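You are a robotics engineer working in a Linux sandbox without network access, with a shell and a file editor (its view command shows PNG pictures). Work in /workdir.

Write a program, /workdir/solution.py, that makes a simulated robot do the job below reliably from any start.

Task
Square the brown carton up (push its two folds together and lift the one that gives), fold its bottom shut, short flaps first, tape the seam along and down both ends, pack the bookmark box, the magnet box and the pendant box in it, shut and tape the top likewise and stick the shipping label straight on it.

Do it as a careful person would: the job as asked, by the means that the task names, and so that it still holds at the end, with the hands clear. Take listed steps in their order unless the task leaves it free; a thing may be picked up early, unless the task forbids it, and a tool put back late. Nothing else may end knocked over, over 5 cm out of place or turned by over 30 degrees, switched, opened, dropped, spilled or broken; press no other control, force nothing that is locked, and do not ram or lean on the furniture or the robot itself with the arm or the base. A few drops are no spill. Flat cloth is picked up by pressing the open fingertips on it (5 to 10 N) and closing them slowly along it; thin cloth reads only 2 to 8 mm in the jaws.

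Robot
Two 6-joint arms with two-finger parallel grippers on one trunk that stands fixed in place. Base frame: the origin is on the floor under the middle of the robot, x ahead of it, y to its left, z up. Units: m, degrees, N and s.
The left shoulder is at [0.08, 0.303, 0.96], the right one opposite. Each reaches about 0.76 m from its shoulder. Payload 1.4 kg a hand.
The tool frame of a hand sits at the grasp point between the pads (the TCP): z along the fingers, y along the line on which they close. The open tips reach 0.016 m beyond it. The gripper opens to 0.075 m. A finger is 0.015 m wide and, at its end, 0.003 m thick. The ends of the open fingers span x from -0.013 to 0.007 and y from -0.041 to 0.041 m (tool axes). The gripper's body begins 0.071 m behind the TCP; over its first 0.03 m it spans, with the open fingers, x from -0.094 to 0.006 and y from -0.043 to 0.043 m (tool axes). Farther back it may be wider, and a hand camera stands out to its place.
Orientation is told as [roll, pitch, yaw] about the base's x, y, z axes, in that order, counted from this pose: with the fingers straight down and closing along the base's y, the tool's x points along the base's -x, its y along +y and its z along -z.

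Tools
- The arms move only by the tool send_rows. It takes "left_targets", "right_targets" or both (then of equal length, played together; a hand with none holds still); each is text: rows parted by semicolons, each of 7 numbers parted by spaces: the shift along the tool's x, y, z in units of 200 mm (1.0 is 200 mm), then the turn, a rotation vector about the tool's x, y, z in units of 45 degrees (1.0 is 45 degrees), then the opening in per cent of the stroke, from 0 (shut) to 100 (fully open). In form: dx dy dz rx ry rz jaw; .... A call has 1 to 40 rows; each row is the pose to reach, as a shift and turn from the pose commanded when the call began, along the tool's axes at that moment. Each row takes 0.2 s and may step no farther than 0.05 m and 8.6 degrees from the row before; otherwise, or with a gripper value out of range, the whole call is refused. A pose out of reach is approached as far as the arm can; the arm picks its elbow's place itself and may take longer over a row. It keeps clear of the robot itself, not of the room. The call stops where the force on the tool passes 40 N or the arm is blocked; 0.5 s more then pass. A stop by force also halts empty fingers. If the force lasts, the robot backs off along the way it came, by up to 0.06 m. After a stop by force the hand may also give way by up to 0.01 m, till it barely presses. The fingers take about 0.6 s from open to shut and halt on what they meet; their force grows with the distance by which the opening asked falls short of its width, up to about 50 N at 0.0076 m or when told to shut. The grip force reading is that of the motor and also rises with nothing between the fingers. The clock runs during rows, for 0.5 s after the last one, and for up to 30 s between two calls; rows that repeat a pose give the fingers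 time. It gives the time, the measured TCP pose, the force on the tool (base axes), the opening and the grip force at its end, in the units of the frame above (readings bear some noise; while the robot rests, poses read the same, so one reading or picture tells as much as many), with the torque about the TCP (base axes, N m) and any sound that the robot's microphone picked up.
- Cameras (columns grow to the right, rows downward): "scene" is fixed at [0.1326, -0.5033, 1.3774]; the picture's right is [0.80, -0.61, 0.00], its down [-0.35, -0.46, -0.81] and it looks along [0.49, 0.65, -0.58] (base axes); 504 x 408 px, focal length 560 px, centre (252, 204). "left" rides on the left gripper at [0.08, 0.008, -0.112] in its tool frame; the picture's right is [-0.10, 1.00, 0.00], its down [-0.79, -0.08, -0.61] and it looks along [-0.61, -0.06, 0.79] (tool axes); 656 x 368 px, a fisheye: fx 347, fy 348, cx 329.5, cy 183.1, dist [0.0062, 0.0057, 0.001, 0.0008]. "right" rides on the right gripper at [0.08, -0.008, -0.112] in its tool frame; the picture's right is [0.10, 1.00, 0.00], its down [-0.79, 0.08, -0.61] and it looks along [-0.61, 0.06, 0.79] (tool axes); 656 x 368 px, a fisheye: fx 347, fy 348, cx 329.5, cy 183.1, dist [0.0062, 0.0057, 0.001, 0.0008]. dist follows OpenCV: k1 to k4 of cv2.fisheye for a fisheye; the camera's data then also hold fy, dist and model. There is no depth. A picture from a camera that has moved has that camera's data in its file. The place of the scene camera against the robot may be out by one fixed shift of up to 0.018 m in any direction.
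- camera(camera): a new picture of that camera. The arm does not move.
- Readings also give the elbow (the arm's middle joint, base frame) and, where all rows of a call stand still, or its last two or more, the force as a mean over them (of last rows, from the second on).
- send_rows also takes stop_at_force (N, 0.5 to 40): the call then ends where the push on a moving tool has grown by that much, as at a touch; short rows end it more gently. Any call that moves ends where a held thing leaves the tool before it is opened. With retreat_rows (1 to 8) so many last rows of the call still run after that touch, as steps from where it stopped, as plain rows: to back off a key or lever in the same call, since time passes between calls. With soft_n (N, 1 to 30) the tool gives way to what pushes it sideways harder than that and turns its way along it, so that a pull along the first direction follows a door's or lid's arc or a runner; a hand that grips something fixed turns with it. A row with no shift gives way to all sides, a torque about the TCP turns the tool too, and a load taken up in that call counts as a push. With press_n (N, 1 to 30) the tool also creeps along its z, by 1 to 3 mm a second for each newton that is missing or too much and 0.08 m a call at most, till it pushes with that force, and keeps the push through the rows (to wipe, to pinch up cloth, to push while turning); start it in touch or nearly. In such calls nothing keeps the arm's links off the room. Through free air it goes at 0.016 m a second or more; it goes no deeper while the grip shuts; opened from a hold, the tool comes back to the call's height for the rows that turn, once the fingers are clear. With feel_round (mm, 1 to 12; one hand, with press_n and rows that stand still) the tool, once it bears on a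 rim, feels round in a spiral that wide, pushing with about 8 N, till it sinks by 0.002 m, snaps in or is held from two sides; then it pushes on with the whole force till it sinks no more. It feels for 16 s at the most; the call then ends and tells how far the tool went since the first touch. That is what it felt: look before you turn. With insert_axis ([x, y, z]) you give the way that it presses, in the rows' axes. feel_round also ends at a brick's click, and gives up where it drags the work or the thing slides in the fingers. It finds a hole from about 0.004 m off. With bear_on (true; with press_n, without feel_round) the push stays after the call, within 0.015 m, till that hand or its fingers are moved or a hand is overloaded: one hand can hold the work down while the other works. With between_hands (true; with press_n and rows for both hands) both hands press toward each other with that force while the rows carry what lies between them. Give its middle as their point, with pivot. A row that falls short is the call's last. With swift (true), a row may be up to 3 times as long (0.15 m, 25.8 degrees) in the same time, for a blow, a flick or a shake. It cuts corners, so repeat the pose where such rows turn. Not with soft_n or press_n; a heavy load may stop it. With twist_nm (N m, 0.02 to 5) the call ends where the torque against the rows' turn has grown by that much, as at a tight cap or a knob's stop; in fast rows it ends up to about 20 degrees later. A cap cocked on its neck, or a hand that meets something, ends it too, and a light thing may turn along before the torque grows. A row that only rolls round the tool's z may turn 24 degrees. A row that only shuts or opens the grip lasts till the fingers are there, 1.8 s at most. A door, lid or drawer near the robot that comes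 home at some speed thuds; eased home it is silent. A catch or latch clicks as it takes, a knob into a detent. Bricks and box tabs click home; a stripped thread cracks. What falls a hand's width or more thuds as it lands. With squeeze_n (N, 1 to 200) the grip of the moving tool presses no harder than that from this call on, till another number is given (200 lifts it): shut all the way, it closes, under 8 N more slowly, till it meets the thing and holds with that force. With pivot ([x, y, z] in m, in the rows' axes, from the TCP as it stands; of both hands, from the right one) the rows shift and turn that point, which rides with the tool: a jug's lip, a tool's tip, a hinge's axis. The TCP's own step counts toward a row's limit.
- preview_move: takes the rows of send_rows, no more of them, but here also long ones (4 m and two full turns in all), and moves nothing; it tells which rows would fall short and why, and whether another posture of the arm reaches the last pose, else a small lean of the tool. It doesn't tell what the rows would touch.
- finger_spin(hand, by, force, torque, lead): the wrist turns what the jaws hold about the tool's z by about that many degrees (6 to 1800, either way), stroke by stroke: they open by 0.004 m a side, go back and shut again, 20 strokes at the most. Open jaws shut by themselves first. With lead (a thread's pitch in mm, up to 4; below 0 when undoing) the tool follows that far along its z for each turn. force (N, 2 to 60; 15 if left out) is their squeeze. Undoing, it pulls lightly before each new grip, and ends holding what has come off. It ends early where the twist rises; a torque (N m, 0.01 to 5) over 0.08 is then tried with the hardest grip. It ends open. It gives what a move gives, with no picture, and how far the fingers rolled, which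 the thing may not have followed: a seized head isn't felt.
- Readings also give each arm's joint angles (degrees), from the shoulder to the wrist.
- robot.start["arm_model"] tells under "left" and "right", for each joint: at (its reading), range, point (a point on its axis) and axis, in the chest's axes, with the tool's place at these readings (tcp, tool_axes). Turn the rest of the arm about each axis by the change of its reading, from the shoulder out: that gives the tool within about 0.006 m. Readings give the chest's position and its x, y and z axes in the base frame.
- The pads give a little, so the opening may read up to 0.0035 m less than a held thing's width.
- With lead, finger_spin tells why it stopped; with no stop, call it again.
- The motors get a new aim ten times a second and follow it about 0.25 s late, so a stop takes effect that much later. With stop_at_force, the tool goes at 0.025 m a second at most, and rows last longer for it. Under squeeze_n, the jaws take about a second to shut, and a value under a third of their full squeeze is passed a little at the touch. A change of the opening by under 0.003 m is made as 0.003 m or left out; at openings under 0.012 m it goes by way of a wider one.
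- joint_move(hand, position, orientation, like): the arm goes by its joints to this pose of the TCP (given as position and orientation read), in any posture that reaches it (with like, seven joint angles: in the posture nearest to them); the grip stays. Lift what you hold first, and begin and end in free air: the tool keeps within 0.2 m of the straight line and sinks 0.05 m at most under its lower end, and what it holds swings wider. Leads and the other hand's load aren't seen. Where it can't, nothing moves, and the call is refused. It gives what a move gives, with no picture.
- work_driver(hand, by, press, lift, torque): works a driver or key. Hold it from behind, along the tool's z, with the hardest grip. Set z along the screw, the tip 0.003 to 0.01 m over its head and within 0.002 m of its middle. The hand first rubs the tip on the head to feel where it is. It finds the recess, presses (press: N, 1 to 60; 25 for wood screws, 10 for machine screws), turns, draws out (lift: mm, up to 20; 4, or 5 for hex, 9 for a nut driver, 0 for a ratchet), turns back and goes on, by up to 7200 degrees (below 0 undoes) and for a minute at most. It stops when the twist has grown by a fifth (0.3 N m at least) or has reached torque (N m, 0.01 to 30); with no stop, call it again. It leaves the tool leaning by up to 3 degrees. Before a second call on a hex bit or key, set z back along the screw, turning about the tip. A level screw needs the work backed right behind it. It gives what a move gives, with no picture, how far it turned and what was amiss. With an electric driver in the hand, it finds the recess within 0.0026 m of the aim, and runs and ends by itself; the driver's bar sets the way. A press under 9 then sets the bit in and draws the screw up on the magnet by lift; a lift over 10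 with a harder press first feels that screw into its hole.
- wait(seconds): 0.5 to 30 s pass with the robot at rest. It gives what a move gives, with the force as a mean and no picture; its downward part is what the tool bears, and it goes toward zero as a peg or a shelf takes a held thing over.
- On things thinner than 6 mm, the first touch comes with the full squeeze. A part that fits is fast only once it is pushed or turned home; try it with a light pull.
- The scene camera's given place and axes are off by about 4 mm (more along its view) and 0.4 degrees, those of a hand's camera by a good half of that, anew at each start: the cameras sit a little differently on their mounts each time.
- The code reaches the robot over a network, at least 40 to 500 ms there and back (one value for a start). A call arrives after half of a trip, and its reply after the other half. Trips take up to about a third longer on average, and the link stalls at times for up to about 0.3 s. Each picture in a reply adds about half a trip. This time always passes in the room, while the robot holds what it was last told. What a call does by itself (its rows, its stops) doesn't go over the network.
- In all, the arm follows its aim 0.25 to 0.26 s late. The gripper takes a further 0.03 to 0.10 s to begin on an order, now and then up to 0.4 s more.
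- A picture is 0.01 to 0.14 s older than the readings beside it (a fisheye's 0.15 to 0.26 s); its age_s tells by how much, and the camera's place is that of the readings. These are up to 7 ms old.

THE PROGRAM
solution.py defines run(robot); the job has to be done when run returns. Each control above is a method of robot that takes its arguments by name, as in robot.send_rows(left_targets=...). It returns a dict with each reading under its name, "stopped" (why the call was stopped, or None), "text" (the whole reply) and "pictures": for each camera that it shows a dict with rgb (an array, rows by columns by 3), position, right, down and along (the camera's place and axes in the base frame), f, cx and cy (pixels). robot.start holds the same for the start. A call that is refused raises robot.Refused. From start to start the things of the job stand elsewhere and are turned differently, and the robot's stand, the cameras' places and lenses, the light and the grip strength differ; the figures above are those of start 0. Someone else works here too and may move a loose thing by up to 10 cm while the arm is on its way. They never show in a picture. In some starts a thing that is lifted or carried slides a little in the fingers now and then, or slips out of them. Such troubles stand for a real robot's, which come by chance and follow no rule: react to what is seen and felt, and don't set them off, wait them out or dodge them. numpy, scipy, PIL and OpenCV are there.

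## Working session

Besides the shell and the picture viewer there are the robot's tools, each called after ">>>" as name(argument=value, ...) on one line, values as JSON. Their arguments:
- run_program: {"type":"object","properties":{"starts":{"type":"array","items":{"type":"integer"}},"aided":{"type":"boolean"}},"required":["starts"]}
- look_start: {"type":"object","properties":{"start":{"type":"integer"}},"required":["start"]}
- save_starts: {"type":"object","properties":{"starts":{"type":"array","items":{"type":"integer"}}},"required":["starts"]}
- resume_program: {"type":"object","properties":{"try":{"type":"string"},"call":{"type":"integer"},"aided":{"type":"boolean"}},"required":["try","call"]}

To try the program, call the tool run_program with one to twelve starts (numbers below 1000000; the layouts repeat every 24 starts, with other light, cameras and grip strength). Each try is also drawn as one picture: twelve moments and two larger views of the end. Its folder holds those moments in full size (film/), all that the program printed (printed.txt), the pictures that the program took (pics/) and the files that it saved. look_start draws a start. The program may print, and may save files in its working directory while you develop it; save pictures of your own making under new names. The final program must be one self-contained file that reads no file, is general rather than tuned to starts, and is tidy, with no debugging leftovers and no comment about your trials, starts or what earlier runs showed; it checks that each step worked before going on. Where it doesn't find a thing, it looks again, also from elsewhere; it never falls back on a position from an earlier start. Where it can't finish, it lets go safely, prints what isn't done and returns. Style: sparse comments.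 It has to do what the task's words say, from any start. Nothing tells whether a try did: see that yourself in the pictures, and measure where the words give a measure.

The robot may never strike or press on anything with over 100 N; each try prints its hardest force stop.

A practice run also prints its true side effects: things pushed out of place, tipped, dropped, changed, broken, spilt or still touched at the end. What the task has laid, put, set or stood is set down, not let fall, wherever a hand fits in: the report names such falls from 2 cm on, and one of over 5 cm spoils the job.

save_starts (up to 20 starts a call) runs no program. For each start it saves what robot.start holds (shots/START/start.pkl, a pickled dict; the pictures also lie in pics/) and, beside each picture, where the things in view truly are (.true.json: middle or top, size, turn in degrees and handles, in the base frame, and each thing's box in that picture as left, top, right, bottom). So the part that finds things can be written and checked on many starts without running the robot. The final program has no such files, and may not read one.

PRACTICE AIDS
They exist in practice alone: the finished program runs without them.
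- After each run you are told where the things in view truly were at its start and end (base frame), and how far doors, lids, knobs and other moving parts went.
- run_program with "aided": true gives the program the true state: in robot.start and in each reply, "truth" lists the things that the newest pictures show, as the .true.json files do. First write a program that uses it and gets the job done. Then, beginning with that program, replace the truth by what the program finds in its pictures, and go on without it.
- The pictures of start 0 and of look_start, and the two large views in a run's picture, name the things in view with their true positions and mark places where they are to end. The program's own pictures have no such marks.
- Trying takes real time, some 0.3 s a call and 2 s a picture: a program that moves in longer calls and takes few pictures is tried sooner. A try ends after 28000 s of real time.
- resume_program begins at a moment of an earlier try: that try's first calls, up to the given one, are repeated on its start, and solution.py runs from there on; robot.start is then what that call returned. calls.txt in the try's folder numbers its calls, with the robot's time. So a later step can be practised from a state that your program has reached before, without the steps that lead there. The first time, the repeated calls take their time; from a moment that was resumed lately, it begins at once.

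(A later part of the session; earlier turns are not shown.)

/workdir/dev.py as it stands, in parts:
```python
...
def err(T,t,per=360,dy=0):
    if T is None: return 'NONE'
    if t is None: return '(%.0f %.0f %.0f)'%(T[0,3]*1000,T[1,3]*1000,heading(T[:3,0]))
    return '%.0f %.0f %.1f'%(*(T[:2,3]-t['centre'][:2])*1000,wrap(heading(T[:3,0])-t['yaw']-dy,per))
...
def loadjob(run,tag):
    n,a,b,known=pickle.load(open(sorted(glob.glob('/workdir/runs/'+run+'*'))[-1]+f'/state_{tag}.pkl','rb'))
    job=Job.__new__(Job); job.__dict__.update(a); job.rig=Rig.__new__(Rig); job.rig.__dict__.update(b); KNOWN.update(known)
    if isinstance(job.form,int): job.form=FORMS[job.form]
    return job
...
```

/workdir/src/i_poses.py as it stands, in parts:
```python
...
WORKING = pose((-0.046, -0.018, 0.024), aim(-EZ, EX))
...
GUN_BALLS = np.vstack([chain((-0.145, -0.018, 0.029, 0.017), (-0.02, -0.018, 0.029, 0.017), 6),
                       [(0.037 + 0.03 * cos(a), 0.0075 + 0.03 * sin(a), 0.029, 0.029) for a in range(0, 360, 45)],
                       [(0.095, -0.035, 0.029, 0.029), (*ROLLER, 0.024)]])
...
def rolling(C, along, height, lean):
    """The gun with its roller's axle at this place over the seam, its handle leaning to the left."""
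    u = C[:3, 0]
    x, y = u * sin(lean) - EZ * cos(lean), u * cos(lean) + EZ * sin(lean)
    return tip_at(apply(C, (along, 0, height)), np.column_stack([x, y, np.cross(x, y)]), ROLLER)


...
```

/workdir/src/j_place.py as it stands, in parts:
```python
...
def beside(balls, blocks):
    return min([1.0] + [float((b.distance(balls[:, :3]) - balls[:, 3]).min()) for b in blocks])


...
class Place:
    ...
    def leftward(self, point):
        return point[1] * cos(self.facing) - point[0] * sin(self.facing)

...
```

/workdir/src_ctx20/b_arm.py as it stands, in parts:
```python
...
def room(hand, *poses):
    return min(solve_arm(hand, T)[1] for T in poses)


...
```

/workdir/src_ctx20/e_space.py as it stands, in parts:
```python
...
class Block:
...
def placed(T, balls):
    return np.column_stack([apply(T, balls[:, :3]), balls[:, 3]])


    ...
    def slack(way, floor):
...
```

>>> run_program(starts=[1030,1054,1041,1049], aided=true)

```text
start 1030: the program ran to its end; ended at 956 s after 427 calls; force stops 1, the hardest at 43 N; side effects: order gun is still touched; picture: runs/111_start1030/film.png
truly, at the start (base frame, m): bookmark box middle [0.544, -0.112, 0.751], turned 131.0 degrees; brown carton inside top [0.343, -0.35, 0.818], turned -135.0 degrees; magnet box middle [0.453, -0.156, 0.755], turned 74.0 degrees; pendant box middle [0.489, -0.544, 0.757], turned -113.0 degrees; shipping label middle [0.633, -0.336, 0.815], turned -135.0 degrees; brown carton left bottom flap middle [0.34, -0.297, 0.748], turned to 0.0 degrees (shut 90.0, open 0.0); brown carton front bottom flap middle [0.312, -0.319, 0.742], turned to 0.0 degrees (shut 90.0, open 0.0); brown carton left wall middle [0.4, -0.357, 0.748], turned to 2.0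 degrees (shut 90.0, open 0.0); brown carton back bottom flap middle [0.206, -0.425, 0.751], turned to 0.0 degrees (shut 90.0, open 0.0); brown carton back wall middle [0.269, -0.488, 0.751], turned to 178.0 degrees (shut 90.0, open 0.0); brown carton left top flap middle [0.46, -0.417, 0.748], turned to 0.0 degrees (shut 90.0, open 0.0); brown carton front top flap middle [0.438, -0.445, 0.742], turned to 0.0 degrees (shut 90.0, open 0.0); brown carton right bottom flap middle [0.184, -0.453, 0.744], turned to -0.0 degrees (shut 90.0, open 0.0); brown carton right wall middle [0.244, -0.513, 0.744], turned to 2.0 degrees (shut 90.0, open 0.0); brown carton back top flap middle [0.332, -0.551, 0.751], turned to 0.0 degrees (shut 90.0, open 0.0); brown carton right top flap middle [0.304, -0.573, 0.744], turned to -0.0 degrees (shut 90.0, open 0.0)
truly, at the end (base frame, m): brown carton middle [0.378, -0.262, 0.866], turned -85.0 degrees; bookmark box middle [0.144, -0.822, 0.751], turned 167.0 degrees; brown carton inside top [0.454, -0.254, 0.911], turned -85.0 degrees; magnet box middle [0.369, -0.658, 0.755], turned -150.0 degrees; pendant box middle [0.302, -0.585, 0.757], turned 136.0 degrees; shipping label middle [0.633, -0.336, 0.815], turned -135.0 degrees; red tape gun middle [0.425, 0.017, 1.066], turned -88.0 degrees; brown carton left bottom flap middle [0.446, -0.184, 0.913], turned to 90.3 degrees (shut 90.0, open 0.0); brown carton left wall middle [0.444, -0.146, 0.866], turned to 87.4 degrees (shut 90.0, open 0.0); brown carton front bottom flap middle [0.416, -0.258, 0.917], turned to 90.3 degrees (shut 90.0, open 0.0); brown carton left top flap middle [0.444, -0.146, 0.782], turned to 0.0 degrees (shut 90.0, open 0.0); brown carton back bottom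 flap middle [0.493, -0.257, 0.917], turned to 90.3 degrees (shut 90.0, open 0.0); brown carton back wall middle [0.531, -0.253, 0.866], turned to 92.6 degrees (shut 90.0, open 0.0); brown carton right bottom flap middle [0.463, -0.331, 0.909], turned to 96.5 degrees (shut 90.0, open 0.0); brown carton front top flap middle [0.379, -0.261, 0.778], turned to 1.2 degrees (shut 90.0, open 0.0)
truly, parts that move: brown carton left bottom flap turns from 90 (shut) to 0 (open) degrees: 0 at the start, 0 to 145.8 on the way, 90.3 at the end; brown carton front bottom flap turns from 90 (shut) to 0 (open) degrees: 0 at the start, -1.4 to 90.3 on the way, 90.3 at the end; brown carton left wall turns from 90 (shut) to 0 (open) degrees: 2 at the start, 2 to 135 on the way, 87.4 at the end; brown carton back bottom flap turns from 90 (shut) to 0 (open) degrees: 0 at the start, -1.4 to 90.4 on the way, 90.3 at the end; brown carton back wall turns from 90 (shut) to 0 (open) degrees: 178 at the start, 45 to 178 on the way, 92.6 at the end; brown carton left top flap turns from 90 (shut) to 0 (open) degrees: 0 at the start, 0 to 0 on the way, 0 at the end; brown carton front top flap turns from 90 (shut) to 0 (open) degrees: 0 at the start, -0.7 to 1.8 on the way, 1.2 at the end; brown carton right bottom flap turns from 90 (shut) to 0 (open) degrees: -0 at the start, -0 to 160.1 on the way, 96.5 at the end

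start 1054: the program ran to its end; ended at 682 s after 377 calls; force stops 0; side effects: order back bottom is still touched; picture: runs/111_start1054/film.png
truly, at the start (base frame, m): bookmark box middle [0.544, -0.112, 0.751], turned 131.0 degrees; brown carton inside top [0.343, -0.35, 0.818], turned -135.0 degrees; magnet box middle [0.453, -0.156, 0.755], turned 74.0 degrees; pendant box middle [0.489, -0.544, 0.757], turned -113.0 degrees; shipping label middle [0.633, -0.336, 0.815], turned -135.0 degrees; brown carton front bottom flap middle [0.312, -0.319, 0.742], turned to 0.0 degrees (shut 90.0, open 0.0); brown carton left bottom flap middle [0.34, -0.297, 0.748], turned to 0.0 degrees (shut 90.0, open 0.0); brown carton left wall middle [0.4, -0.357, 0.748], turned to 2.0 degrees (shut 90.0, open 0.0); brown carton back bottom flap middle [0.206, -0.425, 0.751], turned to 0.0 degrees (shut 90.0, open 0.0); brown carton back wall middle [0.269, -0.488, 0.751], turned to 178.0 degrees (shut 90.0, open 0.0); brown carton left top flap middle [0.46, -0.417, 0.748], turned to 0.0 degrees (shut 90.0, open 0.0); brown carton front top flap middle [0.438, -0.445, 0.742], turned to 0.0 degrees (shut 90.0, open 0.0); brown carton right bottom flap middle [0.184, -0.453, 0.744], turned to -0.0 degrees (shut 90.0, open 0.0); brown carton right wall middle [0.244, -0.513, 0.744], turned to 2.0 degrees (shut 90.0, open 0.0); brown carton back top flap middle [0.332, -0.551, 0.751], turned to 0.0 degrees (shut 90.0, open 0.0); brown carton right top flap middle [0.304, -0.573, 0.744], turned to -0.0 degrees (shut 90.0, open 0.0)
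truly, at the end (base frame, m): brown carton middle [0.332, -0.166, 0.73], turned -90.0 degrees; bookmark box middle [0.146, -0.82, 0.751], turned 167.0 degrees; magnet box middle [0.367, -0.656, 0.755], turned -149.0 degrees; pendant box middle [-0.002, -0.785, 0.757], turned 137.0 degrees; shipping label middle [0.633, -0.336, 0.815], turned -135.0 degrees; brown carton back top flap middle [0.359, -0.15, 0.905], turned to 0.2 degrees (shut 90.0, open 0.0); brown carton back wall middle [0.277, -0.164, 0.873], turned to 112.9 degrees (shut 90.0, open 0.0); brown carton right top flap middle [0.383, -0.254, 0.878], turned to -1.3 degrees (shut 90.0, open 0.0); brown carton right wall middle [0.304, -0.267, 0.848], turned to 67.1 degrees (shut 90.0, open 0.0); brown carton back bottom flap middle [0.195, -0.179, 0.842], turned to 0.9 degrees (shut 90.0, open 0.0); brown carton right bottom flap middle [0.226, -0.28, 0.818], turned to -0.0 degrees (shut 90.0, open 0.0); brown carton left top flap middle [0.382, -0.049, 0.785], turned to 0.0 degrees (shut 90.0, open 0.0); brown carton left wall middle [0.304, -0.063, 0.756], turned to 67.1 degrees (shut 90.0, open 0.0); brown carton left bottom flap middle [0.226, -0.078, 0.726], turned to 1.4 degrees (shut 90.0, open 0.0); brown carton front top flap middle [0.413, -0.151, 0.762], turned to 1.1 degrees (shut 90.0, open 0.0); brown carton front bottom flap middle [0.249, -0.18, 0.7], turned to 1.1 degrees (shut 90.0, open 0.0)
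truly, parts that move: brown carton front bottom flap turns from 90 (shut) to 0 (open) degrees: 0 at the start, 0 to 1.2 on the way, 1.1 at the end; brown carton left bottom flap turns from 90 (shut) to 0 (open) degrees: 0 at the start, 0 to 1.4 on the way, 1.4 at the end; brown carton left wall turns from 90 (shut) to 0 (open) degrees: 2 at the start, 2 to 135 on the way, 67.1 at the end; brown carton back bottom flap turns from 90 (shut) to 0 (open) degrees: 0 at the start, 0 to 0.9 on the way, 0.9 at the end; brown carton back wall turns from 90 (shut) to 0 (open) degrees: 178 at the start, 45 to 178 on the way, 112.9 at the end; brown carton left top flap turns from 90 (shut) to 0 (open) degrees: 0 at the start, 0 to 0 on the way, 0 at the end; brown carton front top flap turns from 90 (shut) to 0 (open) degrees: 0 at the start, 0 to 1.1 on the way, 1.1 at the end; brown carton right bottom flap turns from 90 (shut) to 0 (open) degrees: -0 at the start, -0 to -0 on the way, -0 at the end

start 1041: the program ran to its end; ended at 1261 s after 733 calls; force stops 0; side effects: none; picture: runs/111_start1041/film.png
truly, at the start (base frame, m): bookmark box middle [0.528, 0.163, 0.751], turned 90.0 degrees; brown carton inside top [0.487, -0.165, 0.818], turned -94.0 degrees; magnet box middle [0.43, 0.071, 0.755], turned -69.0 degrees; pendant box middle [0.714, -0.157, 0.757], turned -85.0 degrees; shipping label middle [0.685, 0.11, 0.815], turned -90.0 degrees; brown carton back bottom flap middle [0.433, -0.312, 0.751], turned to 0.0 degrees (shut 90.0, open 0.0); brown carton front bottom flap middle [0.443, -0.162, 0.742], turned to 0.0 degrees (shut 90.0, open 0.0); brown carton left bottom flap middle [0.449, -0.127, 0.748], turned to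 0.0 degrees (shut 90.0, open 0.0); brown carton right bottom flap middle [0.435, -0.347, 0.744], turned to -0.0 degrees (shut 90.0, open 0.0); brown carton back wall middle [0.522, -0.317, 0.751], turned to 178.0 degrees (shut 90.0, open 0.0); brown carton left wall middle [0.534, -0.133, 0.748], turned to 2.0 degrees (shut 90.0, open 0.0); brown carton right wall middle [0.519, -0.353, 0.744], turned to 2.0 degrees (shut 90.0, open 0.0); brown carton back top flap middle [0.61, -0.323, 0.751], turned to 0.0 degrees (shut 90.0, open 0.0); brown carton front top flap middle [0.62, -0.174, 0.742], turned to 0.0 degrees (shut 90.0, open 0.0); brown carton left top flap middle [0.619, -0.138, 0.748], turned to 0.0 degrees (shut 90.0, open 0.0); brown carton right top flap middle [0.604, -0.358, 0.744], turned to -0.0 degrees (shut 90.0, open 0.0)
truly, at the end (base frame, m): brown carton middle [0.568, -0.135, 0.792], turned -87.0 degrees; shipping label middle [0.468, -0.15, 0.845], turned -175.0 degrees; brown carton right top flap middle [0.495, -0.213, 0.838], turned to 92.3 degrees (shut 90.0, open 0.0); brown carton back top flap middle [0.453, -0.141, 0.843], turned to 90.4 degrees (shut 90.0, open 0.0); brown carton right wall middle [0.497, -0.251, 0.792], turned to 89.8 degrees (shut 90.0, open 0.0); brown carton back wall middle [0.415, -0.143, 0.792], turned to 90.2 degrees (shut 90.0, open 0.0); brown carton front top flap middle [0.53, -0.137, 0.843], turned to 90.4 degrees (shut 90.0, open 0.0); brown carton left top flap middle [0.487, -0.066, 0.838], turned to 92.4 degrees (shut 90.0, open 0.0); brown carton left wall middle [0.485, -0.028, 0.792], turned to 89.8 degrees (shut 90.0, open 0.0); red tape gun middle [0.584, -0.516, 0.769], turned 3.0 degrees
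truly, parts that move: brown carton back bottom flap turns from 90 (shut) to 0 (open) degrees: 0 at the start, -2.1 to 90.3 on the way, 90 at the end; brown carton front bottom flap turns from 90 (shut) to 0 (open) degrees: 0 at the start, -1.5 to 90.3 on the way, 90.2 at the end; brown carton left bottom flap turns from 90 (shut) to 0 (open) degrees: 0 at the start, 0 to 148.5 on the way, 89.7 at the end; brown carton right bottom flap turns from 90 (shut) to 0 (open) degrees: -0 at the start, -0 to 158.2 on the way, 89.7 at the end; brown carton back wall turns from 90 (shut) to 0 (open) degrees: 178 at the start, 45 to 178 on the way, 90.2 at the end; brown carton left wall turns from 90 (shut) to 0 (open) degrees: 2 at the start, 2 to 135 on the way, 89.8 at the end; brown carton right wall turns from 90 (shut) to 0 (open) degrees: 2 at the start, 2 to 135 on the way, 89.8 at the end; brown carton back top flap turns from 90 (shut) to 0 (open) degrees: 0 at the start, -0.1 to 90.5 on the way, 90.4 at the end

start 1049: the program ran to its end; ended at 1230 s after 678 calls; force stops 0; side effects: none; picture: runs/111_start1049/film.png
truly, at the start (base frame, m): bookmark box middle [0.521, 0.255, 0.751], turned 140.0 degrees; brown carton inside top [0.466, -0.11, 0.818], turned -125.0 degrees; magnet box middle [0.355, 0.126, 0.755], turned 80.0 degrees; pendant box middle [0.461, 0.125, 0.757], turned 95.0 degrees; shipping label middle [0.611, 0.096, 0.815], turned -97.0 degrees; brown carton back bottom flap middle [0.344, -0.207, 0.751], turned to 0.0 degrees (shut 90.0, open 0.0); brown carton right bottom flap middle [0.327, -0.238, 0.744], turned to -0.0 degrees (shut 90.0, open 0.0); brown carton front bottom flap middle [0.43, -0.085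, 0.742], turned to 0.0 degrees (shut 90.0, open 0.0); brown carton back wall middle [0.416, -0.259, 0.751], turned to 178.0 degrees (shut 90.0, open 0.0); brown carton left bottom flap middle [0.453, -0.059, 0.748], turned to 0.0 degrees (shut 90.0, open 0.0); brown carton right wall middle [0.396, -0.288, 0.744], turned to 2.0 degrees (shut 90.0, open 0.0); brown carton left wall middle [0.523, -0.107, 0.748], turned to 2.0 degrees (shut 90.0, open 0.0); brown carton back top flap middle [0.489, -0.31, 0.751], turned to 0.0 degrees (shut 90.0, open 0.0); brown carton right top flap middle [0.465, -0.336, 0.744], turned to -0.0 degrees (shut 90.0, open 0.0); brown carton front top flap middle [0.575, -0.187, 0.742], turned to 0.0 degrees (shut 90.0, open 0.0); brown carton left top flap middle [0.592, -0.156, 0.748], turned to 0.0 degrees (shut 90.0, open 0.0)
truly, at the end (base frame, m): brown carton middle [0.508, -0.124, 0.792], turned -91.0 degrees; shipping label middle [0.398, -0.125, 0.845], turned 178.0 degrees; brown carton right top flap middle [0.428, -0.199, 0.839], turned to 90.0 degrees (shut 90.0, open 0.0); brown carton back top flap middle [0.392, -0.128, 0.843], turned to 90.3 degrees (shut 90.0, open 0.0); brown carton right wall middle [0.428, -0.237, 0.792], turned to 87.6 degrees (shut 90.0, open 0.0); brown carton front top flap middle [0.47, -0.123, 0.843], turned to 90.2 degrees (shut 90.0, open 0.0); brown carton back wall middle [0.354, -0.127, 0.792], turned to 92.4 degrees (shut 90.0, open 0.0); brown carton left top flap middle [0.434, -0.052, 0.836], turned to 94.8 degrees (shut 90.0, open 0.0); brown carton left wall middle [0.434, -0.014, 0.792], turned to 87.6 degrees (shut 90.0, open 0.0); red tape gun middle [0.549, -0.475, 0.769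], turned 6.0 degrees; label feeder middle [0.637, 0.092, 0.777], turned -97.0 degrees
truly, parts that move: brown carton back bottom flap turns from 90 (shut) to 0 (open) degrees: 0 at the start, 0 to 90.3 on the way, 90 at the end; brown carton right bottom flap turns from 90 (shut) to 0 (open) degrees: -0 at the start, -0 to 148.4 on the way, 89.7 at the end; brown carton front bottom flap turns from 90 (shut) to 0 (open) degrees: 0 at the start, 0 to 90.4 on the way, 90.3 at the end; brown carton back wall turns from 90 (shut) to 0 (open) degrees: 178 at the start, 45 to 178 on the way, 92.4 at the end; brown carton left bottom flap turns from 90 (shut) to 0 (open) degrees: 0 at the start, 0 to 154 on the way, 89.7 at the end; brown carton right wall turns from 90 (shut) to 0 (open) degrees: 2 at the start, 2 to 135 on the way, 87.6 at the end; brown carton left wall turns from 90 (shut) to 0 (open) degrees: 2 at the start, 2 to 135 on the way, 87.6 at the end; brown carton back top flap turns from 90 (shut) to 0 (open) degrees: 0 at the start, 0 to 90.3 on the way, 90.3 at the end
```

```bash
cd /workdir && grep -v "goal \|^       " runs/111_start1030/log.txt | cut -c1-190 | head -120
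```

```text
-- 0 finding the things 06:33:39
   !#53 {'right hand out of reach, approached as far as the arm can': "row 14 (row 14: the arm would meet the robot's body; short by 0.006 m and 9.0 degrees)"}
  travel off right out of reach [ 0.049 71.858] [-0.031 -0.026 -0.027]
   !#54 {'right hand out of reach, approached as far as the arm can': "row 1 (row 1: the arm would meet the robot's body; short by 0.007 m and 0.0 degrees)"}
   !#55 {'right hand out of reach, approached as far as the arm can': "row 1 (row 1: the arm would meet the robot's body; short by 0.014 m and 8.0 degrees)"}
  travel off right out of reach [ 0.049 71.765] [-0.031 -0.027 -0.026]
   !#56 {'right hand out of reach, approached as far as the arm can': "row 1 (row 1: the arm would meet the robot's body; short by 0.008 m and 0.0 degrees)"}
  calib [1.1, 0.7, 0.7, 0.6, 3.5, 0.8, 0.9, 0.6, 0.5, 0.8, 0.5, 0.8, 0.7, 1.0, 0.6, 0.8, 1.0, 0.7, 0.5, 0.9, 0.4]
  calib [1.1, 0.7, 0.7, 0.6, 0.7, 0.8, 0.9, 0.7, 0.5, 0.8, 0.6, 0.8, 0.7, 1.0, 0.6, 0.8, 0.9, 0.7, 0.5, 0.9, 0.4]
  calib [1.1, 0.7, 0.7, 0.6, 0.7, 0.8, 0.8, 0.7, 0.5, 0.8, 0.6, 0.8, 0.7, 1.0, 0.6, 0.8, 0.9, 0.7, 0.6, 0.9, 0.4]
      box bookmark 3 0.65 [ 0.   1.5 -2. ] 0.87 0.62
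      box magnet 3 0.52 [3. 0. 2.] 0.96 0.49
      box pendant 3 0.50 [  0.  -34.5 -71. ] 0.98 0.34
   flat -21 -6 -1.5 lW=2 | b -15 -10 -2.2 | m -18 -7 -1.4 | p -26 -9 -1.3 | gun (90 -706 -42)
   cpu 15
== 0 done at call 68, 116 s
-- 1 making room 06:35:13
   !#77 {'stopped in row 7 (right hand)': "the force on the tool changed by as much as was asked; the commanded pose now lies on the row's line, as far along as the tool got", 'stopped': "st
  travel off right None [0.005 1.17 ] [ 0.002 -0.004 -0.003]
      box bookmark 1 0.53 [-7.5  0.   2. ] 1.03 0.51
      box bookmark 1 0.55 [3.  1.5 2. ] 0.85 0.50
[#104 205s] pick bookmark (180, 0, 0.0) | r p=[ 0.537 -0.121  0.764] e=[ 0. -2. -0.] F=[ 0.4 -0.5  0.9] o=69.0
      box magnet 1 0.89 [ 3.  -1.5  0. ] 0.96 0.50
[#116 247s] pick magnet (180, 0, 0.0) | r p=[ 0.444 -0.165  0.768] e=[ 1. -2. -0.] F=[-0.3 -0.1  0.6] o=74.9
[#131 292s] drag | l p=[ 0.363 -0.185  0.757] e=[ 10. -17.  18.] F=[ 1.2 -0.1  5.6] o=0.0 | r p=[ 0.365 -0.403  0.767] e=[-5.  3.  7.] F=[-2.2 -3.2 10.7] o=0.0
   slid (0.16046907383297868, 36.02397517029481) (0.04320114193594861, 10.495460191460234)
      box pendant 1 0.29 [ 12.   9. -56.] 0.61 0.24
      box pendant 1 0.54 [-1.5 -9.  -7. ] 0.67 0.29
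      sidestep 832.4124145507812 -1.734723475976807e-17
[#150 330s] pick pendant (180, 36, 0.0) | r p=[ 0.496 -0.559  0.772] e=[ 1. -2.  2.] F=[-0.9  0.5  0.9] o=74.6
[#165 368s] drag | l p=[ 0.37  -0.196  0.76 ] e=[ -2. -11.  12.] F=[-2.4  0.5  3.4] o=0.0 | r p=[ 0.354 -0.454  0.766] e=[-1.  3.  7.] F=[-2.9 -1.3  8.3] o=0.0
   slid (0.027487816765410063, 6.483576673253929) (0.00443719598487949, 0.9320521608374777)
   flat -19 -7 -1.6 lW=2 | b -31 2 -2.0 | m -26 -3 0.0 | p -30 -5 -1.0 | gun -26 1 -1.0
   cpu 23
== 1 done at call 180, 395 s
-- 2 squaring the carton up 06:38:51
   felt {'right': (np.float64(-0.0001269390573170881), np.float64(-0.003799999999999997)), 'left': (np.float64(-0.0067340258139758635), np.float64(-0.010999999999999996))}
[#204 433s] (2, 0) | l p=[ 0.465 -0.137  0.75 ] e=[-0. -0.  3.] F=[-3.8  3.1  1.7] o=0.0 | r p=[ 0.373 -0.519  0.764] e=[-0. -3.  0.] F=[ 1.6 -1.2 -0.9] o=0.0
[#206 436s] (2, 7) | l p=[ 0.466 -0.144  0.752] e=[ 6. 14. -8.] F=[0.9 4.  0.1] o=0.0 | r p=[ 0.371 -0.511  0.765] e=[  1. -20.  -3.] F=[-1.8 -3.1  0.7] o=0.0
[#208 439s] (8, np.float64(8.0)) | l p=[ 0.465 -0.144  0.752] e=[  6.  16. -10.] F=[-1.5  7.3  0.5] o=0.0 | r p=[ 0.37  -0.51   0.778] e=[  0. -23.  -7.] F=[-0.4 -7.5 -0.5] o=0.0
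[#210 442s] (8, np.float64(12.5)) | l p=[ 0.465 -0.145  0.752] e=[ 10.  27. -18.] F=[ 0.7 11.9  0. ] o=0.0 | r p=[ 0.368 -0.507  0.778] e=[  1. -35. -11.] F=[ -1.7 -11.3  -0.2] o=0.0
[#212 444s] (8, np.float64(17.0)) | l p=[ 0.465 -0.147  0.754] e=[ 14.  38. -26.] F=[ 0.5 16.4 -0.6] o=0.0 | r p=[ 0.368 -0.505  0.779] e=[  2. -47. -16.] F=[ -2.7 -13.8   0.2] o=0.0
[#214 447s] (8, np.float64(21.5)) | l p=[ 0.465 -0.149  0.754] e=[ 19.  47. -35.] F=[ 2.7 19.1  0.4] o=0.0 | r p=[ 0.367 -0.503  0.78 ] e=[  3. -59. -21.] F=[ -3.4 -17.9   0.5] o=0.0
[#216 450s] (8, np.float64(26.0)) | l p=[ 0.466 -0.151  0.756] e=[ 26.  55. -43.] F=[ 5.1 23.7 -0.8] o=0.0 | r p=[ 0.365 -0.5    0.779] e=[  2. -69. -29.] F=[ -6.1 -22.4   2.4] o=0.0
[#218 454s] (35, 7) | l p=[ 0.466 -0.142  0.752] e=[ 6. 15. -7.] F=[-1.1  6.4 -0.9] o=0.0 | r p=[ 0.377 -0.485  0.843] e=[  1. -17.  -5.] F=[-1.1 -5.  -0.4] o=0.0
[#220 458s] (86, 3) | l p=[ 0.467 -0.14   0.751] e=[ 4.  4. -1.] F=[-0.2  4.4  1.5] o=0.0 | r p=[ 0.408 -0.378  0.909] e=[ 5. -4.  1.] F=[ 1.  -3.3  6.6] o=0.0
[#222 461s] (86, 1.5) | l p=[ 0.465 -0.136  0.755] e=[ 0.  3. -5.] F=[ 2.3 -2.4 -1.7] o=0.0 | r p=[ 0.408 -0.38   0.91 ] e=[ 3. -2.  2.] F=[ 1.7 -2.6  5.1] o=0.0
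[#224 464s] (86, 2.5) | l p=[ 0.452 -0.192  0.756] e=[ 3.  9. -6.] F=[-3.3  5.3 -1.1] o=0.0 | r p=[ 0.393 -0.439  0.909] e=[ 3. -6.  1.] F=[-1.3  0.6  2.4] o=0.0
      fit right [ 1.9  9.9 -2.7 -2.3 -4.1] 0.85
      fit left [ 3.7 -1.5 -0.6 -2.9 -6. ] 0.86
   carton true-in-frame [-15.   8.  79.] yaw 1.8 z-axis [0. 0. 1.] lW=92 | b -31 2 -2.0 | m -26 -3 0.0 | p -30 -5 -1.0 | gun -26 1 -1.0
   cpu 2
== 2 done at call 237, 510 s
-- 3 standing it bottom up 06:40:39
   pitches [[30, 30, 30, 28, 25, 20, 20, 20], [30, 30, 30, 28, 25, 20, 20, 20]]
[#240 520s] squeezed | l p=[ 0.433 -0.194  0.834] e=[ 6.  8. -6.] F=[-1.3  6.5  0.4] o=0.0 | r p=[ 0.361 -0.426  0.835] e=[  1. -12.  -4.] F=[-1.  -5.8  0.2] o=0.0
   carton true-in-frame [-96.  -2. 165.] yaw 20.4 z-axis [0.97 0.06 0.22] lW=83 | b -31 2 -2.0 | m -26 -3 0.0 | p -30 -5 -1.0 | gun -26 1 -1.0
[#242 525s] top | l p=[ 0.437 -0.117  0.945] e=[  0.  11. -12.] F=[ 1.4  2.9 -0.3] o=0.0 | r p=[ 0.442 -0.36   0.944] e=[  5. -11.  -6.] F=[-2.2 -3.8 -1.4] o=0.0
      fit right [-3.1 -2.2  2.3  6.7 -0.8] 1.02
      fit left [-6.4 -9.   6.8 11.7 -0.9] 0.81
   merit 81.59
      fit right [ -1.9  45.6   2.5 -10.8  -0.6] 0.50
      fit left [ -0.6  31.8 -16.9   0.6  -0.2] 0.34
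   merit 78.86
   carton true-in-frame [ -5.  17. 126.] yaw 4.6 z-axis [0.99 0.17 0.  ] lW=82 | b -31 2 -2.0 | m -26 -3 0.0 | p -30 -5 -1.0 | gun -26 1 -1.0
      fit left [ 0.5 -2.2  5.5 10.7 -0.3] 0.79
      fit right [ 0.3  5.5  2.6  6.3 -1. ] 1.02
   carton true-in-frame [ -6.  16. 126.] yaw 4.8 z-axis [0.99 0.17 0.  ] lW=82 | b -31 2 -2.0 | m -26 -3 0.0 | p -30 -5 -1.0 | gun -26 1 -1.0
   cpu 2
== 3 done at call 258, 556 s
-- 4 shutting its bottom 06:41:15
[#264 595s] short | l p=[ 0.423 -0.123  0.89 ] e=[  6. -17.   5.] F=[-0.8 -2.5  1.1] o=0.0 | r p=[ 0.43  -0.309  0.893] e=[-1. 11. -1.] F=[-1.1  2.  -0.1] o=0.0
      fit left [ 1.9 -7.7  0.1  0.  -0.8] 0.60
      fit left [ 2.3 -8.3  0.5  0.  -0.4] 0.56
      fit left [-7.  -3.6 -3.1  0.  -0.8] 0.95
      fit right [-1.9  4.  -2.6  0.   0.6] 0.99
   carton true-in-frame [-10.  16. 126.] yaw 0.6 z-axis [1.   0.03 0.  ] kb=53 fb=47 lb=89 lW=88 rb=98 | b -31 2 -2.0 | m -26 -3 0.0 | p -30 -5 -1.0 | gun -26 1 -1.0
   cpu 3
== 4 done at call 313, 670 s
-- 5 taping its bottom 06:43:18
      fit left [ 2.8 -1.   4.   0.  -0.5] 0.80
   steadying (0.007568219529878219, 68) [ -0.025  -0.055 -48.786  53.471 -30.198]
     true lat 5 (mine -1) tilt 92 (mine 90.3) handle lat -4 (mine -2) low 125
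     roll [133.  -0. 127.] [1.736 2.172 1.9  ] 
     roll [115.   1. 129.] [5.539 2.309 2.1  ] 
     roll [114.   1. 128.] [6.004 0.201 2.4  ] 
     roll [113.   1. 146.] [ 5.704  0.206 -0.1  ] rip
     true lat 0 (mine 1) tilt 92 (mine 90.2) handle lat -10 (mine -0) low 132
     roll [118. -10. 177.] [2.529 1.759 1.2  ] rip
     roll [ 99.  -1. 190.] [ 0.48  -1.208  7.6  ] rip
   !#342 {'heard': 'rip, rip'}
     roll [ 19.   1. 189.] [ 1.687 -0.828  9.8  ] rip, rip
     true lat -3 (mine 1) tilt 93 (mine 90.3) handle lat -16 (mine -1) low 177
   !#346 {'heard': 'rip, rip, rip'}
     roll [-86.  -0. 192.] [ 2.675 -1.544  7.1  ] rip, rip, rip
   !#350 {'right hand out of reach, approached as far as the arm can': 'row 2 (row 2: the arm would meet the other arm; short by 0.01 m and 0.0 degrees)'}
     roll [-90.  -0. 193.] [0.711 0.688 6.5  ] 
   !#351 {'right hand out of reach, approached as far as the arm can': 'row 1 (row 1: the arm would meet the other arm; short by 0.007 m and 1.0 degrees)'}
     roll [-90.  -0. 193.] [0.503 0.192 6.1  ] 
     roll [-72.  -6. 191.] [-0.608 -0.49  10.6  ] rip
     roll [-51.  -9. 191.] [-2.485  0.941 10.2  ] 
   !#354 {'right hand out of reach, approached as far as the arm can': 'row 6 (row 6: the arm would meet the other arm; short by 0.009 m and 2.0 degrees)'}
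     roll [-86.  -6. 191.] [ 2.477 -1.441  8.8  ] rip
   !#355 {'right hand out of reach, approached as far as the arm can': 'row 1 (row 1: the arm would meet the other arm; short by 0.006 m and 1.0 degrees)'}
     roll [-86.  -6. 191.] [ 1.783 -1.029  9.9  ] 
     roll [-71.  -5. 189.] [-1.385  0.923 12.   ] rip
     roll [-55.  -6. 186.] [-3.39   0.656 11.6  ] 
     roll [-70.   1. 187.] [ 0.593 -0.41   8.   ] 
   !#361 {'right hand out of reach, approached as far as the arm can': 'row 20 (row 20: the arm would meet the other arm; short by 0.008 m and 1.0 degrees)'}
     roll [-141.    3.  190.] [-3.386  0.856 -0.2  ] rip
   taped False kb=90 fb=90 lb=90 lW=87 rb=97
  Failed no free way for the right hand gun [0.427 0.038 1.091]
   !#363 {'right hand out of reach, approached as far as the arm can': 'row 2 (row 2: the arm would meet the other arm; short by 0.012 m and 0.0 degrees)'}
  Failed no free way for the right hand gun [0.426 0.038 1.097]
   !#365 {'heard': 'snap'}
  travel off right None [0.009 1.242] [ 0.003 -0.     0.009]
  travel off left None [0.006 0.526] [-0.005 -0.003 -0.003]
      fit left [17.7 11.6  2.   0.  -1.5] 0.71
      fit right [-7.6  0.3 -3.   0.   0.7] 0.98
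  travel off right None [0.006 0.357] [ 0.002 -0.003  0.005]
```

View /workdir/runs/111_start1054/film.png

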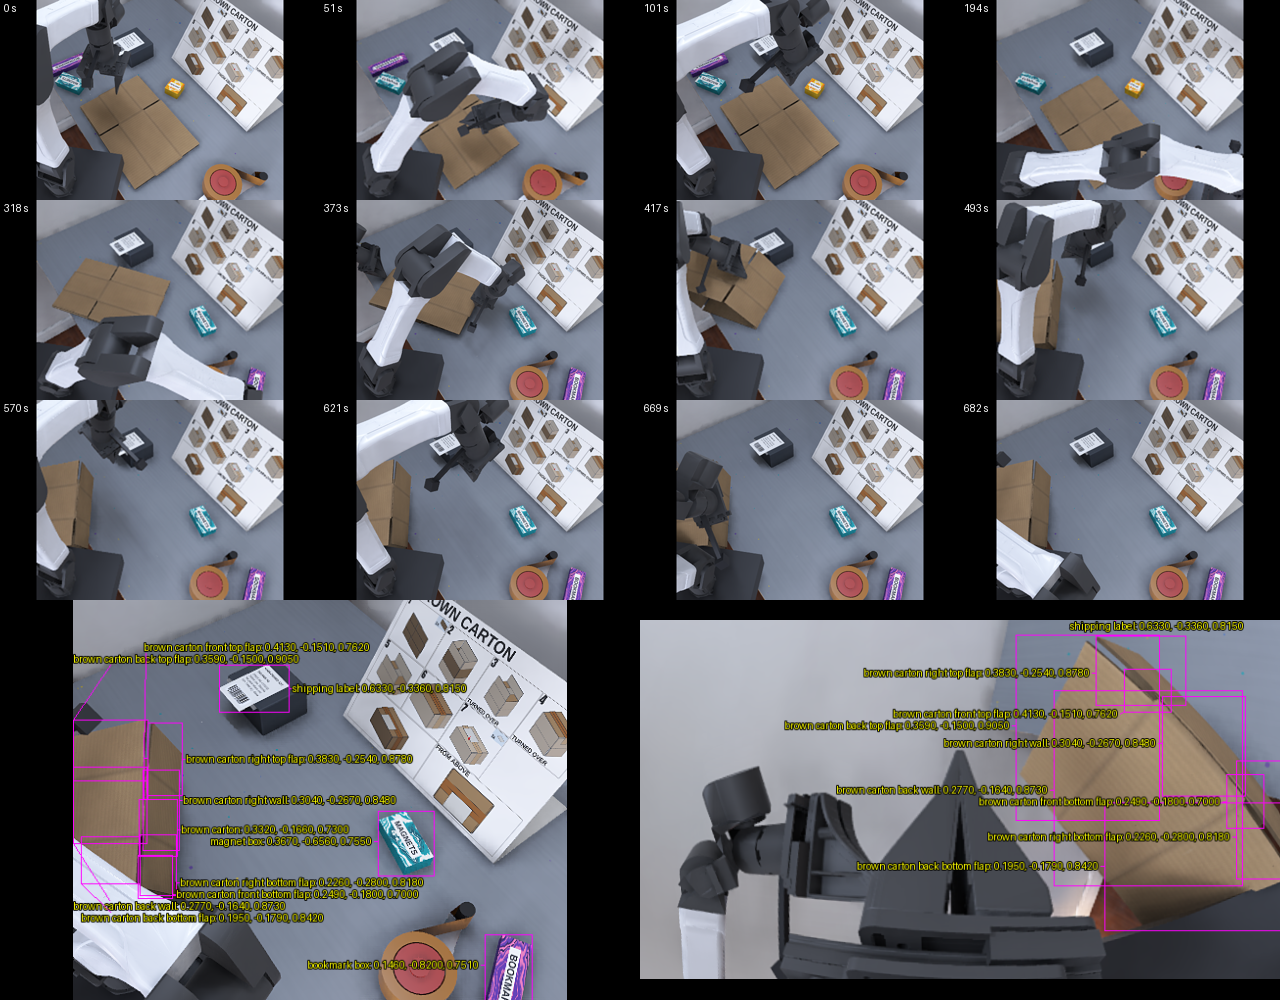

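```bash
cd /workdir && grep -v "goal \|^       " runs/111_start1054/log.txt | cut -c1-170 | sed -n '/(86, 2.5)/,$p' | head -40; grep "travel off\|flat -\|flat [0-9]\|slid" runs/111_start1054/log.txt | head; tail -22 runs/111_start1030/log.txt | cut -c1-200
```

```text
[#217 388s] (86, 2.5) | l p=[ 0.448 -0.18   0.755] e=[ 1.  7. -5.] F=[-2.5  4.8 -0.9] o=0.0 | r p=[ 0.392 -0.425  0.91 ] e=[ 0. -4. -0.] F=[-1.2 -0.2  1.1] o=0.0
      fit right [-8.4  9.3 -1.3 -1.8 -2.7] 0.85
      fit left [ 9.8  2.7  0.6 -2.2 -7.8] 0.88
   carton true-in-frame [-14.   6.  79.] yaw 1.1 z-axis [0. 0. 1.] lW=92 | b -33 -0 -2.0 | m -24 -5 -1.0 | p -26 0 -2.0 | gun -26 6 -1.9
   cpu 2
== 2 done at call 230, 430 s
-- 3 standing it bottom up 06:39:48
   pitches [[30, 30, 30, 28, 25, 20, 20, 20], [30, 30, 30, 28, 25, 20, 20, 20]]
[#233 438s] squeezed | l p=[ 0.429 -0.174  0.835] e=[ 4.  8. -6.] F=[1.6 3.6 1.4] o=0.0 | r p=[ 0.368 -0.406  0.835] e=[-0. -9. -4.] F=[-0.5 -4.4 -0.5] o=0.0
   carton true-in-frame [-80.  11. 169.] yaw 18.0 z-axis [0.85 0.07 0.52] lW=82 | b -33 -0 -2.0 | m -24 -5 -1.0 | p -26 0 -2.0 | gun -26 6 -1.9
[#235 442s] top | l p=[ 0.437 -0.114  0.945] e=[  1.  10. -12.] F=[ 0.9  2.3 -1.7] o=0.0 | r p=[ 0.442 -0.354  0.946] e=[ 3. -9. -5.] F=[-1.6 -1.8 -0.1] o=0.0
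      fit right [ 152.2 -176.6   -5.5    0.3   -4.3] 0.97
      fit left [ 38.9 -69.9  -6.7  56.9  -0.1] 0.15
   merit 74.22
      fit right [  10.6 -158.6   -5.4   10.4    2. ] 0.97
      fit left [   1.6 -157.5   -6.3   12.9   -0. ] 0.81
   merit 79.39
      fit right [  3.  -33.   -0.7  16.6   0. ] 0.34
      fit left [ -3.7 -41.3   1.   -1.6  -0.3] 0.49
   merit 77.88
      fit right [-9.   7.9  0.  13.3 -3.9] 0.81
      fit left [-5.3  8.   1.8 16.1 -1.1] 0.84
   merit 80.73
   carton true-in-frame [15.  9. 77.] yaw 1.0 z-axis [ 0. -0.  1.] lW=77 | b -33 -0 -2.0 | m -24 -5 -1.0 | p -26 0 -2.0 | gun -26 6 -1.9
      fit left [ 7.4 -0.7 -0.3 14.  -3.1] 0.92
      fit right [-11.2  -4.1  -0.1  14.5  -0.2] 0.81
   pitches [[6, 18, 30, 28, 25, 20, 20, 20], [6, 22, 30, 28, 25, 20, 20, 20]]
[#259 488s] squeezed | l p=[ 0.282 -0.122  0.842] e=[ 0.  5. -5.] F=[-1.5  3.2  1.3] o=0.0 | r p=[ 0.269 -0.346  0.842] e=[-1. -3. -3.] F=[ 0.  -0.8 -0.4] o=0.0
   carton true-in-frame [-26.   6.  77.] yaw 2.3 z-axis [-0.31  0.3   0.9 ] lW=65 | b -33 -0 -2.0 | m -24 -5 -1.0 | p -26 0 -2.0 | gun -26 6 -1.9
[#261 493s] top | l p=[ 0.407 -0.118  0.964] e=[1. 0. 1.] F=[-2.   1.7  0.3] o=0.0 | r p=[ 0.417 -0.328  0.955] e=[0. 0. 2.] F=[-2.3  1.2 -0.1] o=0.0
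      fit right [  37.  -156.3  -14.5  -13.9    0.3] 0.32
      fit left [ -44.  -205.9   13.4    4.6   -0.1] 0.47
   merit 74.24
      fit right [ -69.4 -144.   -15.7   25.7   -0.1] 0.33
      fit left [ -36.7 -149.9   14.3   26.9   -0.4] 0.52
   merit 77.95
      fit right [ 12.2 -57.2 -21.5   2.4   0.1] 0.09
      fit left [ 12.9 -37.9  10.7 -17.3  -1.9] 0.24
   merit 78.28
      fit right [ 8.3 17.4  4.5 11.3 -0.4] 0.40
   flat -20 -4 -1.1 lW=2 | b -13 -10 -2.3 | m -15 -8 -1.8 | p -24 -8 -0.7 | gun (94 -705 -42)
   slid (0.15923556920957285, 35.753568947857524) (0.0031238772381563203, 2.319830409558577)
   flat -19 -4 -1.7 lW=2 | b -33 -0 -2.0 | m -24 -5 -1.0 | p -26 0 -2.0 | gun -26 6 -1.9
     roll [-105.  -12.  172.] [-0.595  0.215  1.4  ] 
     roll [-91. -12. 169.] [-6.234  2.66   0.4  ] 
     roll [-80.  -8. 169.] [-8.044  2.306 -0.9  ] 
     roll [-62. -14. 139.] [-0.687  0.518  2.   ] 
     roll [-96.  -1. 139.] [ 0.882 -0.723  0.3  ] 
  travel off left None [0.007 1.287] [ 0.005 -0.002 -0.005]
   !#425 {'right hand out of reach, approached as far as the arm can': 'row 18 (row 18: the arm would meet the other arm; short by 0.008 m and 1.0 degrees)'}
     roll [-127.   -1.  208.] [-0.103 -0.097 -0.5  ] 
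   taped False kb=90 fb=90 lb=90 lW=87 rb=96
  Failed no free way for the right hand gun [0.43  0.049 1.088]
Traceback (most recent call last):
  File "/workdir/dev.py", line 94, in devrun
  File "/workdir/src/m_job.py", line 587, in attempt
  File "/workdir/src/m_job.py", line 609, in <lambda>
  File "/workdir/src/m_job.py", line 369, in seal
  File "/workdir/src/l_gun.py", line 314, in tape
  File "/workdir/src/l_gun.py", line 53, in put_gun
  File "/workdir/src/j_place.py", line 105, in travel
  File "/workdir/src/e_space.py", line 109, in free_way
dev.Failed: no free way for the right hand
[#426 953s] END | l p=[0.231 0.061 1.227] e=[ 5. -2. -5.] F=[ 0.1  0.8 -0.6] o=0.0 | r p=[0.43  0.049 1.088] e=[0. 0. 0.] F=[-0.1  0.1 -5.2] o=21.8
   carton true-in-frame [ 51.  22. 126.] yaw 3.9 z-axis [1.   0.09 0.  ] kb=90 fb=90 lb=90 lW=87 rb=96 | b -31 2 -2.0 | m -26 -3 0.0 | p -30 -5 -1.0 | gun NONE
```

```bash
cd /workdir && for f in runs/1[01]*_start*/log.txt; do echo -n "$(basename $(dirname $f) | sed 's/_start/:/') "; sed -n '/^-- 3/,/^== 3/p' $f | grep -B1 "top |" | grep -o "z-axis \[[^]]*\]" | awk '{printf "%s ", $NF=="]"?$(NF-1):$NF}'; echo -n "| "; done; echo; grep -n "steadying" runs/10[6-9]*/log.txt runs/111*/log.txt | sed 's/.*start//; s/\/log.txt:[0-9]*: *steadying//' | awk '{printf "%s %.0f %s | ", $1, substr($2,2)*1000, $3}'
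```

```text
100:58 | 101:58 | 102:54 | 103:54 | 104:74 0.16] | 104:75 0.23] | 104:76 0.22] | 104:77 0.22] | 104:80 0.1 | 104:91 0.24] | 104:92 0.27] | 104:93 0.29] | 107:1008 0.13] | 107:1009 -0.1 | 107:1013 0.07] | 107:1017 0.1 | 107:102 0.24] | 107:1024 0.16] | 107:1025 0.26] | 107:1026 0.33] | 107:1029 0.21] | 107:1031 0.33] | 108:1031 | 109:1010 0. | 109:1011 0.2 | 109:1012 0.19] | 109:1016 0.1 | 109:1017 0.12] | 109:1023 0.21] | 109:1024 0.21] | 109:1027 0.24] | 109:1028 0.27] | 109:1031 0.29] | 111:1030 0.22] | 111:1041 0.22] | 111:1049 0.24] | 111:1054 0.52] 0.9 0.86] | 
1008 45 86) | 1008 45 86) | 1009 45 86) | 1009 43 74) | 1013 43 86) | 1013 45 86) | 1013 45 86) | 1017 42 86) | 1017 40 80) | 102 10 56) | 102 9 56) | 102 30 62) | 1025 45 86) | 1025 45 86) | 1025 45 86) | 1026 45 86) | 1026 40 80) | 1029 45 86) | 1029 37 74) | 1010 45 86) | 1010 42 80) | 1011 44 86) | 1011 46 80) | 1012 43 86) | 1012 42 86) | 1016 42 86) | 1016 46 80) | 1017 44 86) | 1017 45 86) | 1023 40 86) | 1023 37 80) | 1024 42 86) | 1027 39 86) | 1027 42 86) | 1028 45 86) | 1028 46 80) | 1031 45 86) | 1031 45 86) | 1030 8 68) | 1030 7 68) | 1041 45 86) | 1041 45 86) | 1041 45 86) | 1049 44 86) | 1049 44 80) | 
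```

```bash
cd /workdir && sed -n 150,182p src/i_poses.py; sed -n 70,115p src/e_space.py; cat > t104.py <<'E'
from dev import *
j=loadjob('111_start1030',4); C=j.carton; print(err(C,None),err(j.station,None),j.wall)
blocks=j.blocks('carton','gun')
for deck in (0.179,0.106):
  for lean in (56,68,74,80,86):
    guns = [rolling(C, a, deck + z, lean) for a, z in ((-0.1, 0.012), (-0.13, 0), (-0.125, -TAIL), (-0.14, -TAIL))]
    body = np.vstack([placed(G, GUN_BALLS) for G in guns])
    print(deck,lean,room('right',*[G@WORKING for G in guns]),j.slack("right", [G @ WORKING for G in guns], blocks, 0.022), beside(body, blocks),max(j.leftward(b[:3])+b[3] for b in body),(guns[1]@WORKING)[:3,3])
E
python3 t104.py; python3 pics.py 111_start1030 336 364 4 0.6
```

```text
def by_handle(G, angle, side, tilt):
    """The hand on its handle's end meanwhile, tilted toward the nose."""
    return pose(apply(upended(G, angle), (-0.12, -0.018, 0.033)), aim(G[:3, 0] * sin(tilt) - EZ * cos(tilt), side * G[:3, 0]))


def rolling(C, along, height, lean):
    """The gun with its roller's axle at this place over the seam, its handle leaning to the left."""
    u = C[:3, 0]
    x, y = u * sin(lean) - EZ * cos(lean), u * cos(lean) + EZ * sin(lean)
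    return tip_at(apply(C, (along, 0, height)), np.column_stack([x, y, np.cross(x, y)]), ROLLER)


def taping(C, along, height, lean, force=0.0, bearing=90.0):
    """The right hand's pose for it; bearing tells from where the roller presses: 0 right, 90 above, 180 left."""
    G = rolling(C, along, height, lean)
    return bearing_gun(G, WORKING, (-(C[:3, 0] * cos(bearing) + EZ * sin(bearing)) * force, apply(G, ROLLER)))


def box_balls(name):
    size = BOXES[name][1]
    r = size[2] / 2
    xs, ys = [np.linspace(-1, 1, math.ceil(s / r / 2) + 1) * (s / 2 - 0.7 * r) for s in size[:2]]
    return np.array([(x, y, r, r) for x in xs for y in ys])


def box_grasp(name, turn, lean, offset=0.0):
    """The hand in a box's frame; it leans toward its camera's side and grips that much off the middle."""
    tips = 0.008 if name == "bookmark" else 0.012
    height = tips + 0.016 * cos(lean) + max(0.008 * sin(lean), -0.013 * sin(lean))
    return flat_pose(0, 0, turn, 0) @ pose((offset, 0, height), aim(-EZ * cos(lean) - EX * sin(lean), EX))


    return [arm_frames(hand, qa + (qb - qa) * i / n)[-1] for i in range(1, n + 1)]


def free_way(hand, start, goal, blocks, partner, load, jaw, attempt):
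    """Poses from start to goal that keep clear of the blocks and the other arm."""
    margin = 0.02 + 0.01 * attempt

    def gap_at(T):
        balls = np.vstack([arm_balls(hand, T, jaw), placed(T, tip_balls(jaw) if load is None else load)])
        return min(clearance(balls, blocks), apart(balls, partner) - 0.01)

    ends = [(T[:3, 3], gap_at(T) - 0.002) for T in (start, goal)]
    tight = min(5.0, room(hand, start, goal) - 0.2)

    def slack(way, floor):
        worst = 1.0
        for T in way:
            need = min([margin] + [g + 0.3 * norm(T[:3, 3] - p) for p, g in ends])
            worst = min(worst, gap_at(T) - need, (room(hand, T) - tight) * 0.01)
            if worst < floor:
                break
        return worst

    qa, qb = solve_arm(hand, start)[0], solve_arm(hand, goal)[0]
    lifts = [vec(0, -a, b, 0, 0, 0) for a, b in ((10, 0), (20, 0), (25, 15), (35, 0), (45, 20))]
    plans = [[]] + [via for d in lifts for via in ([(qa + qb) / 2 + d], [qa + d], [qb + d], [qa + d, qb + d])]
    plans, dice = plans[1 + 4 * attempt:] if attempt else plans, np.random.default_rng(attempt)
    for _ in range(150):
        plans.append([q + lifts[dice.integers(4)] + dice.normal(0, 18, 6) for q in (qa, qb)])
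    best = (-1.0, None)
    for via in plans:
        stops = [qa] + [np.clip(q, LOW + 6, HIGH - 6) for q in via] + [qb]
        way = [T for a, b in zip(stops, stops[1:]) for T in joint_line(hand, a, b)]
        score = slack(way, best[0])
        if score > best[0]:
            best = (score, way)
        if score >= 0:
            break
    if best[0] < 0.008 - margin:
        raise Failed(f"no free way for the {hand} hand")
    return best[1][:-1] + [goal]


def tip_balls(jaw):
    return np.array([(-0.003, s * (jaw / 2 + 0.002), 0.008, 0.008) for s in (-1, 1)])
(434 -212 -89) (450 -220 -85) 0.45500315886446574
0.179 56 26.42109596035104 0.05259407469699594 0.030747172721148477 0.4242559861433173 [0.435 0.056 1.051]
0.179 68 24.77440617531846 0.046777650708715424 0.0070212979432556916 0.44798186092121006 [0.434 0.08  1.019]
0.179 74 24.184140003879094 0.03864384530612197 -0.002004948279177174 0.4570081071436429 [0.434 0.09  1.002]
0.179 80 23.735072636857268 0.03259145081159509 -0.009001156459181078 0.46400431532364683 [0.434 0.097 0.984]
0.179 86 23.419633109436774 0.025420628378851513 -0.013890674675884881 0.4688938335403506 [0.434 0.103 0.965]
0.106 56 22.82335465243773 0.04564670930487546 0.030747172721148477 0.4242559861433173 [0.435 0.056 0.978]
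0.106 68 21.405634653225377 0.022176567083238473 0.0070212979432556916 0.44798186092121006 [0.434 0.08  0.946]
0.106 74 20.626302434662648 0.01130462983472176 -0.002004948279177174 0.4570081071436429 [0.434 0.09  0.929]
0.106 80 19.79878895154681 0.00800763935490443 -0.009001156459181078 0.46400431532364683 [0.434 0.097 0.911]
0.106 86 18.91817136730225 0.0019612407478163466 -0.013890674675884881 0.4688938335403506 [0.434 0.103 0.892]
339=380_scene 343=384_scene 362=404_scene
```

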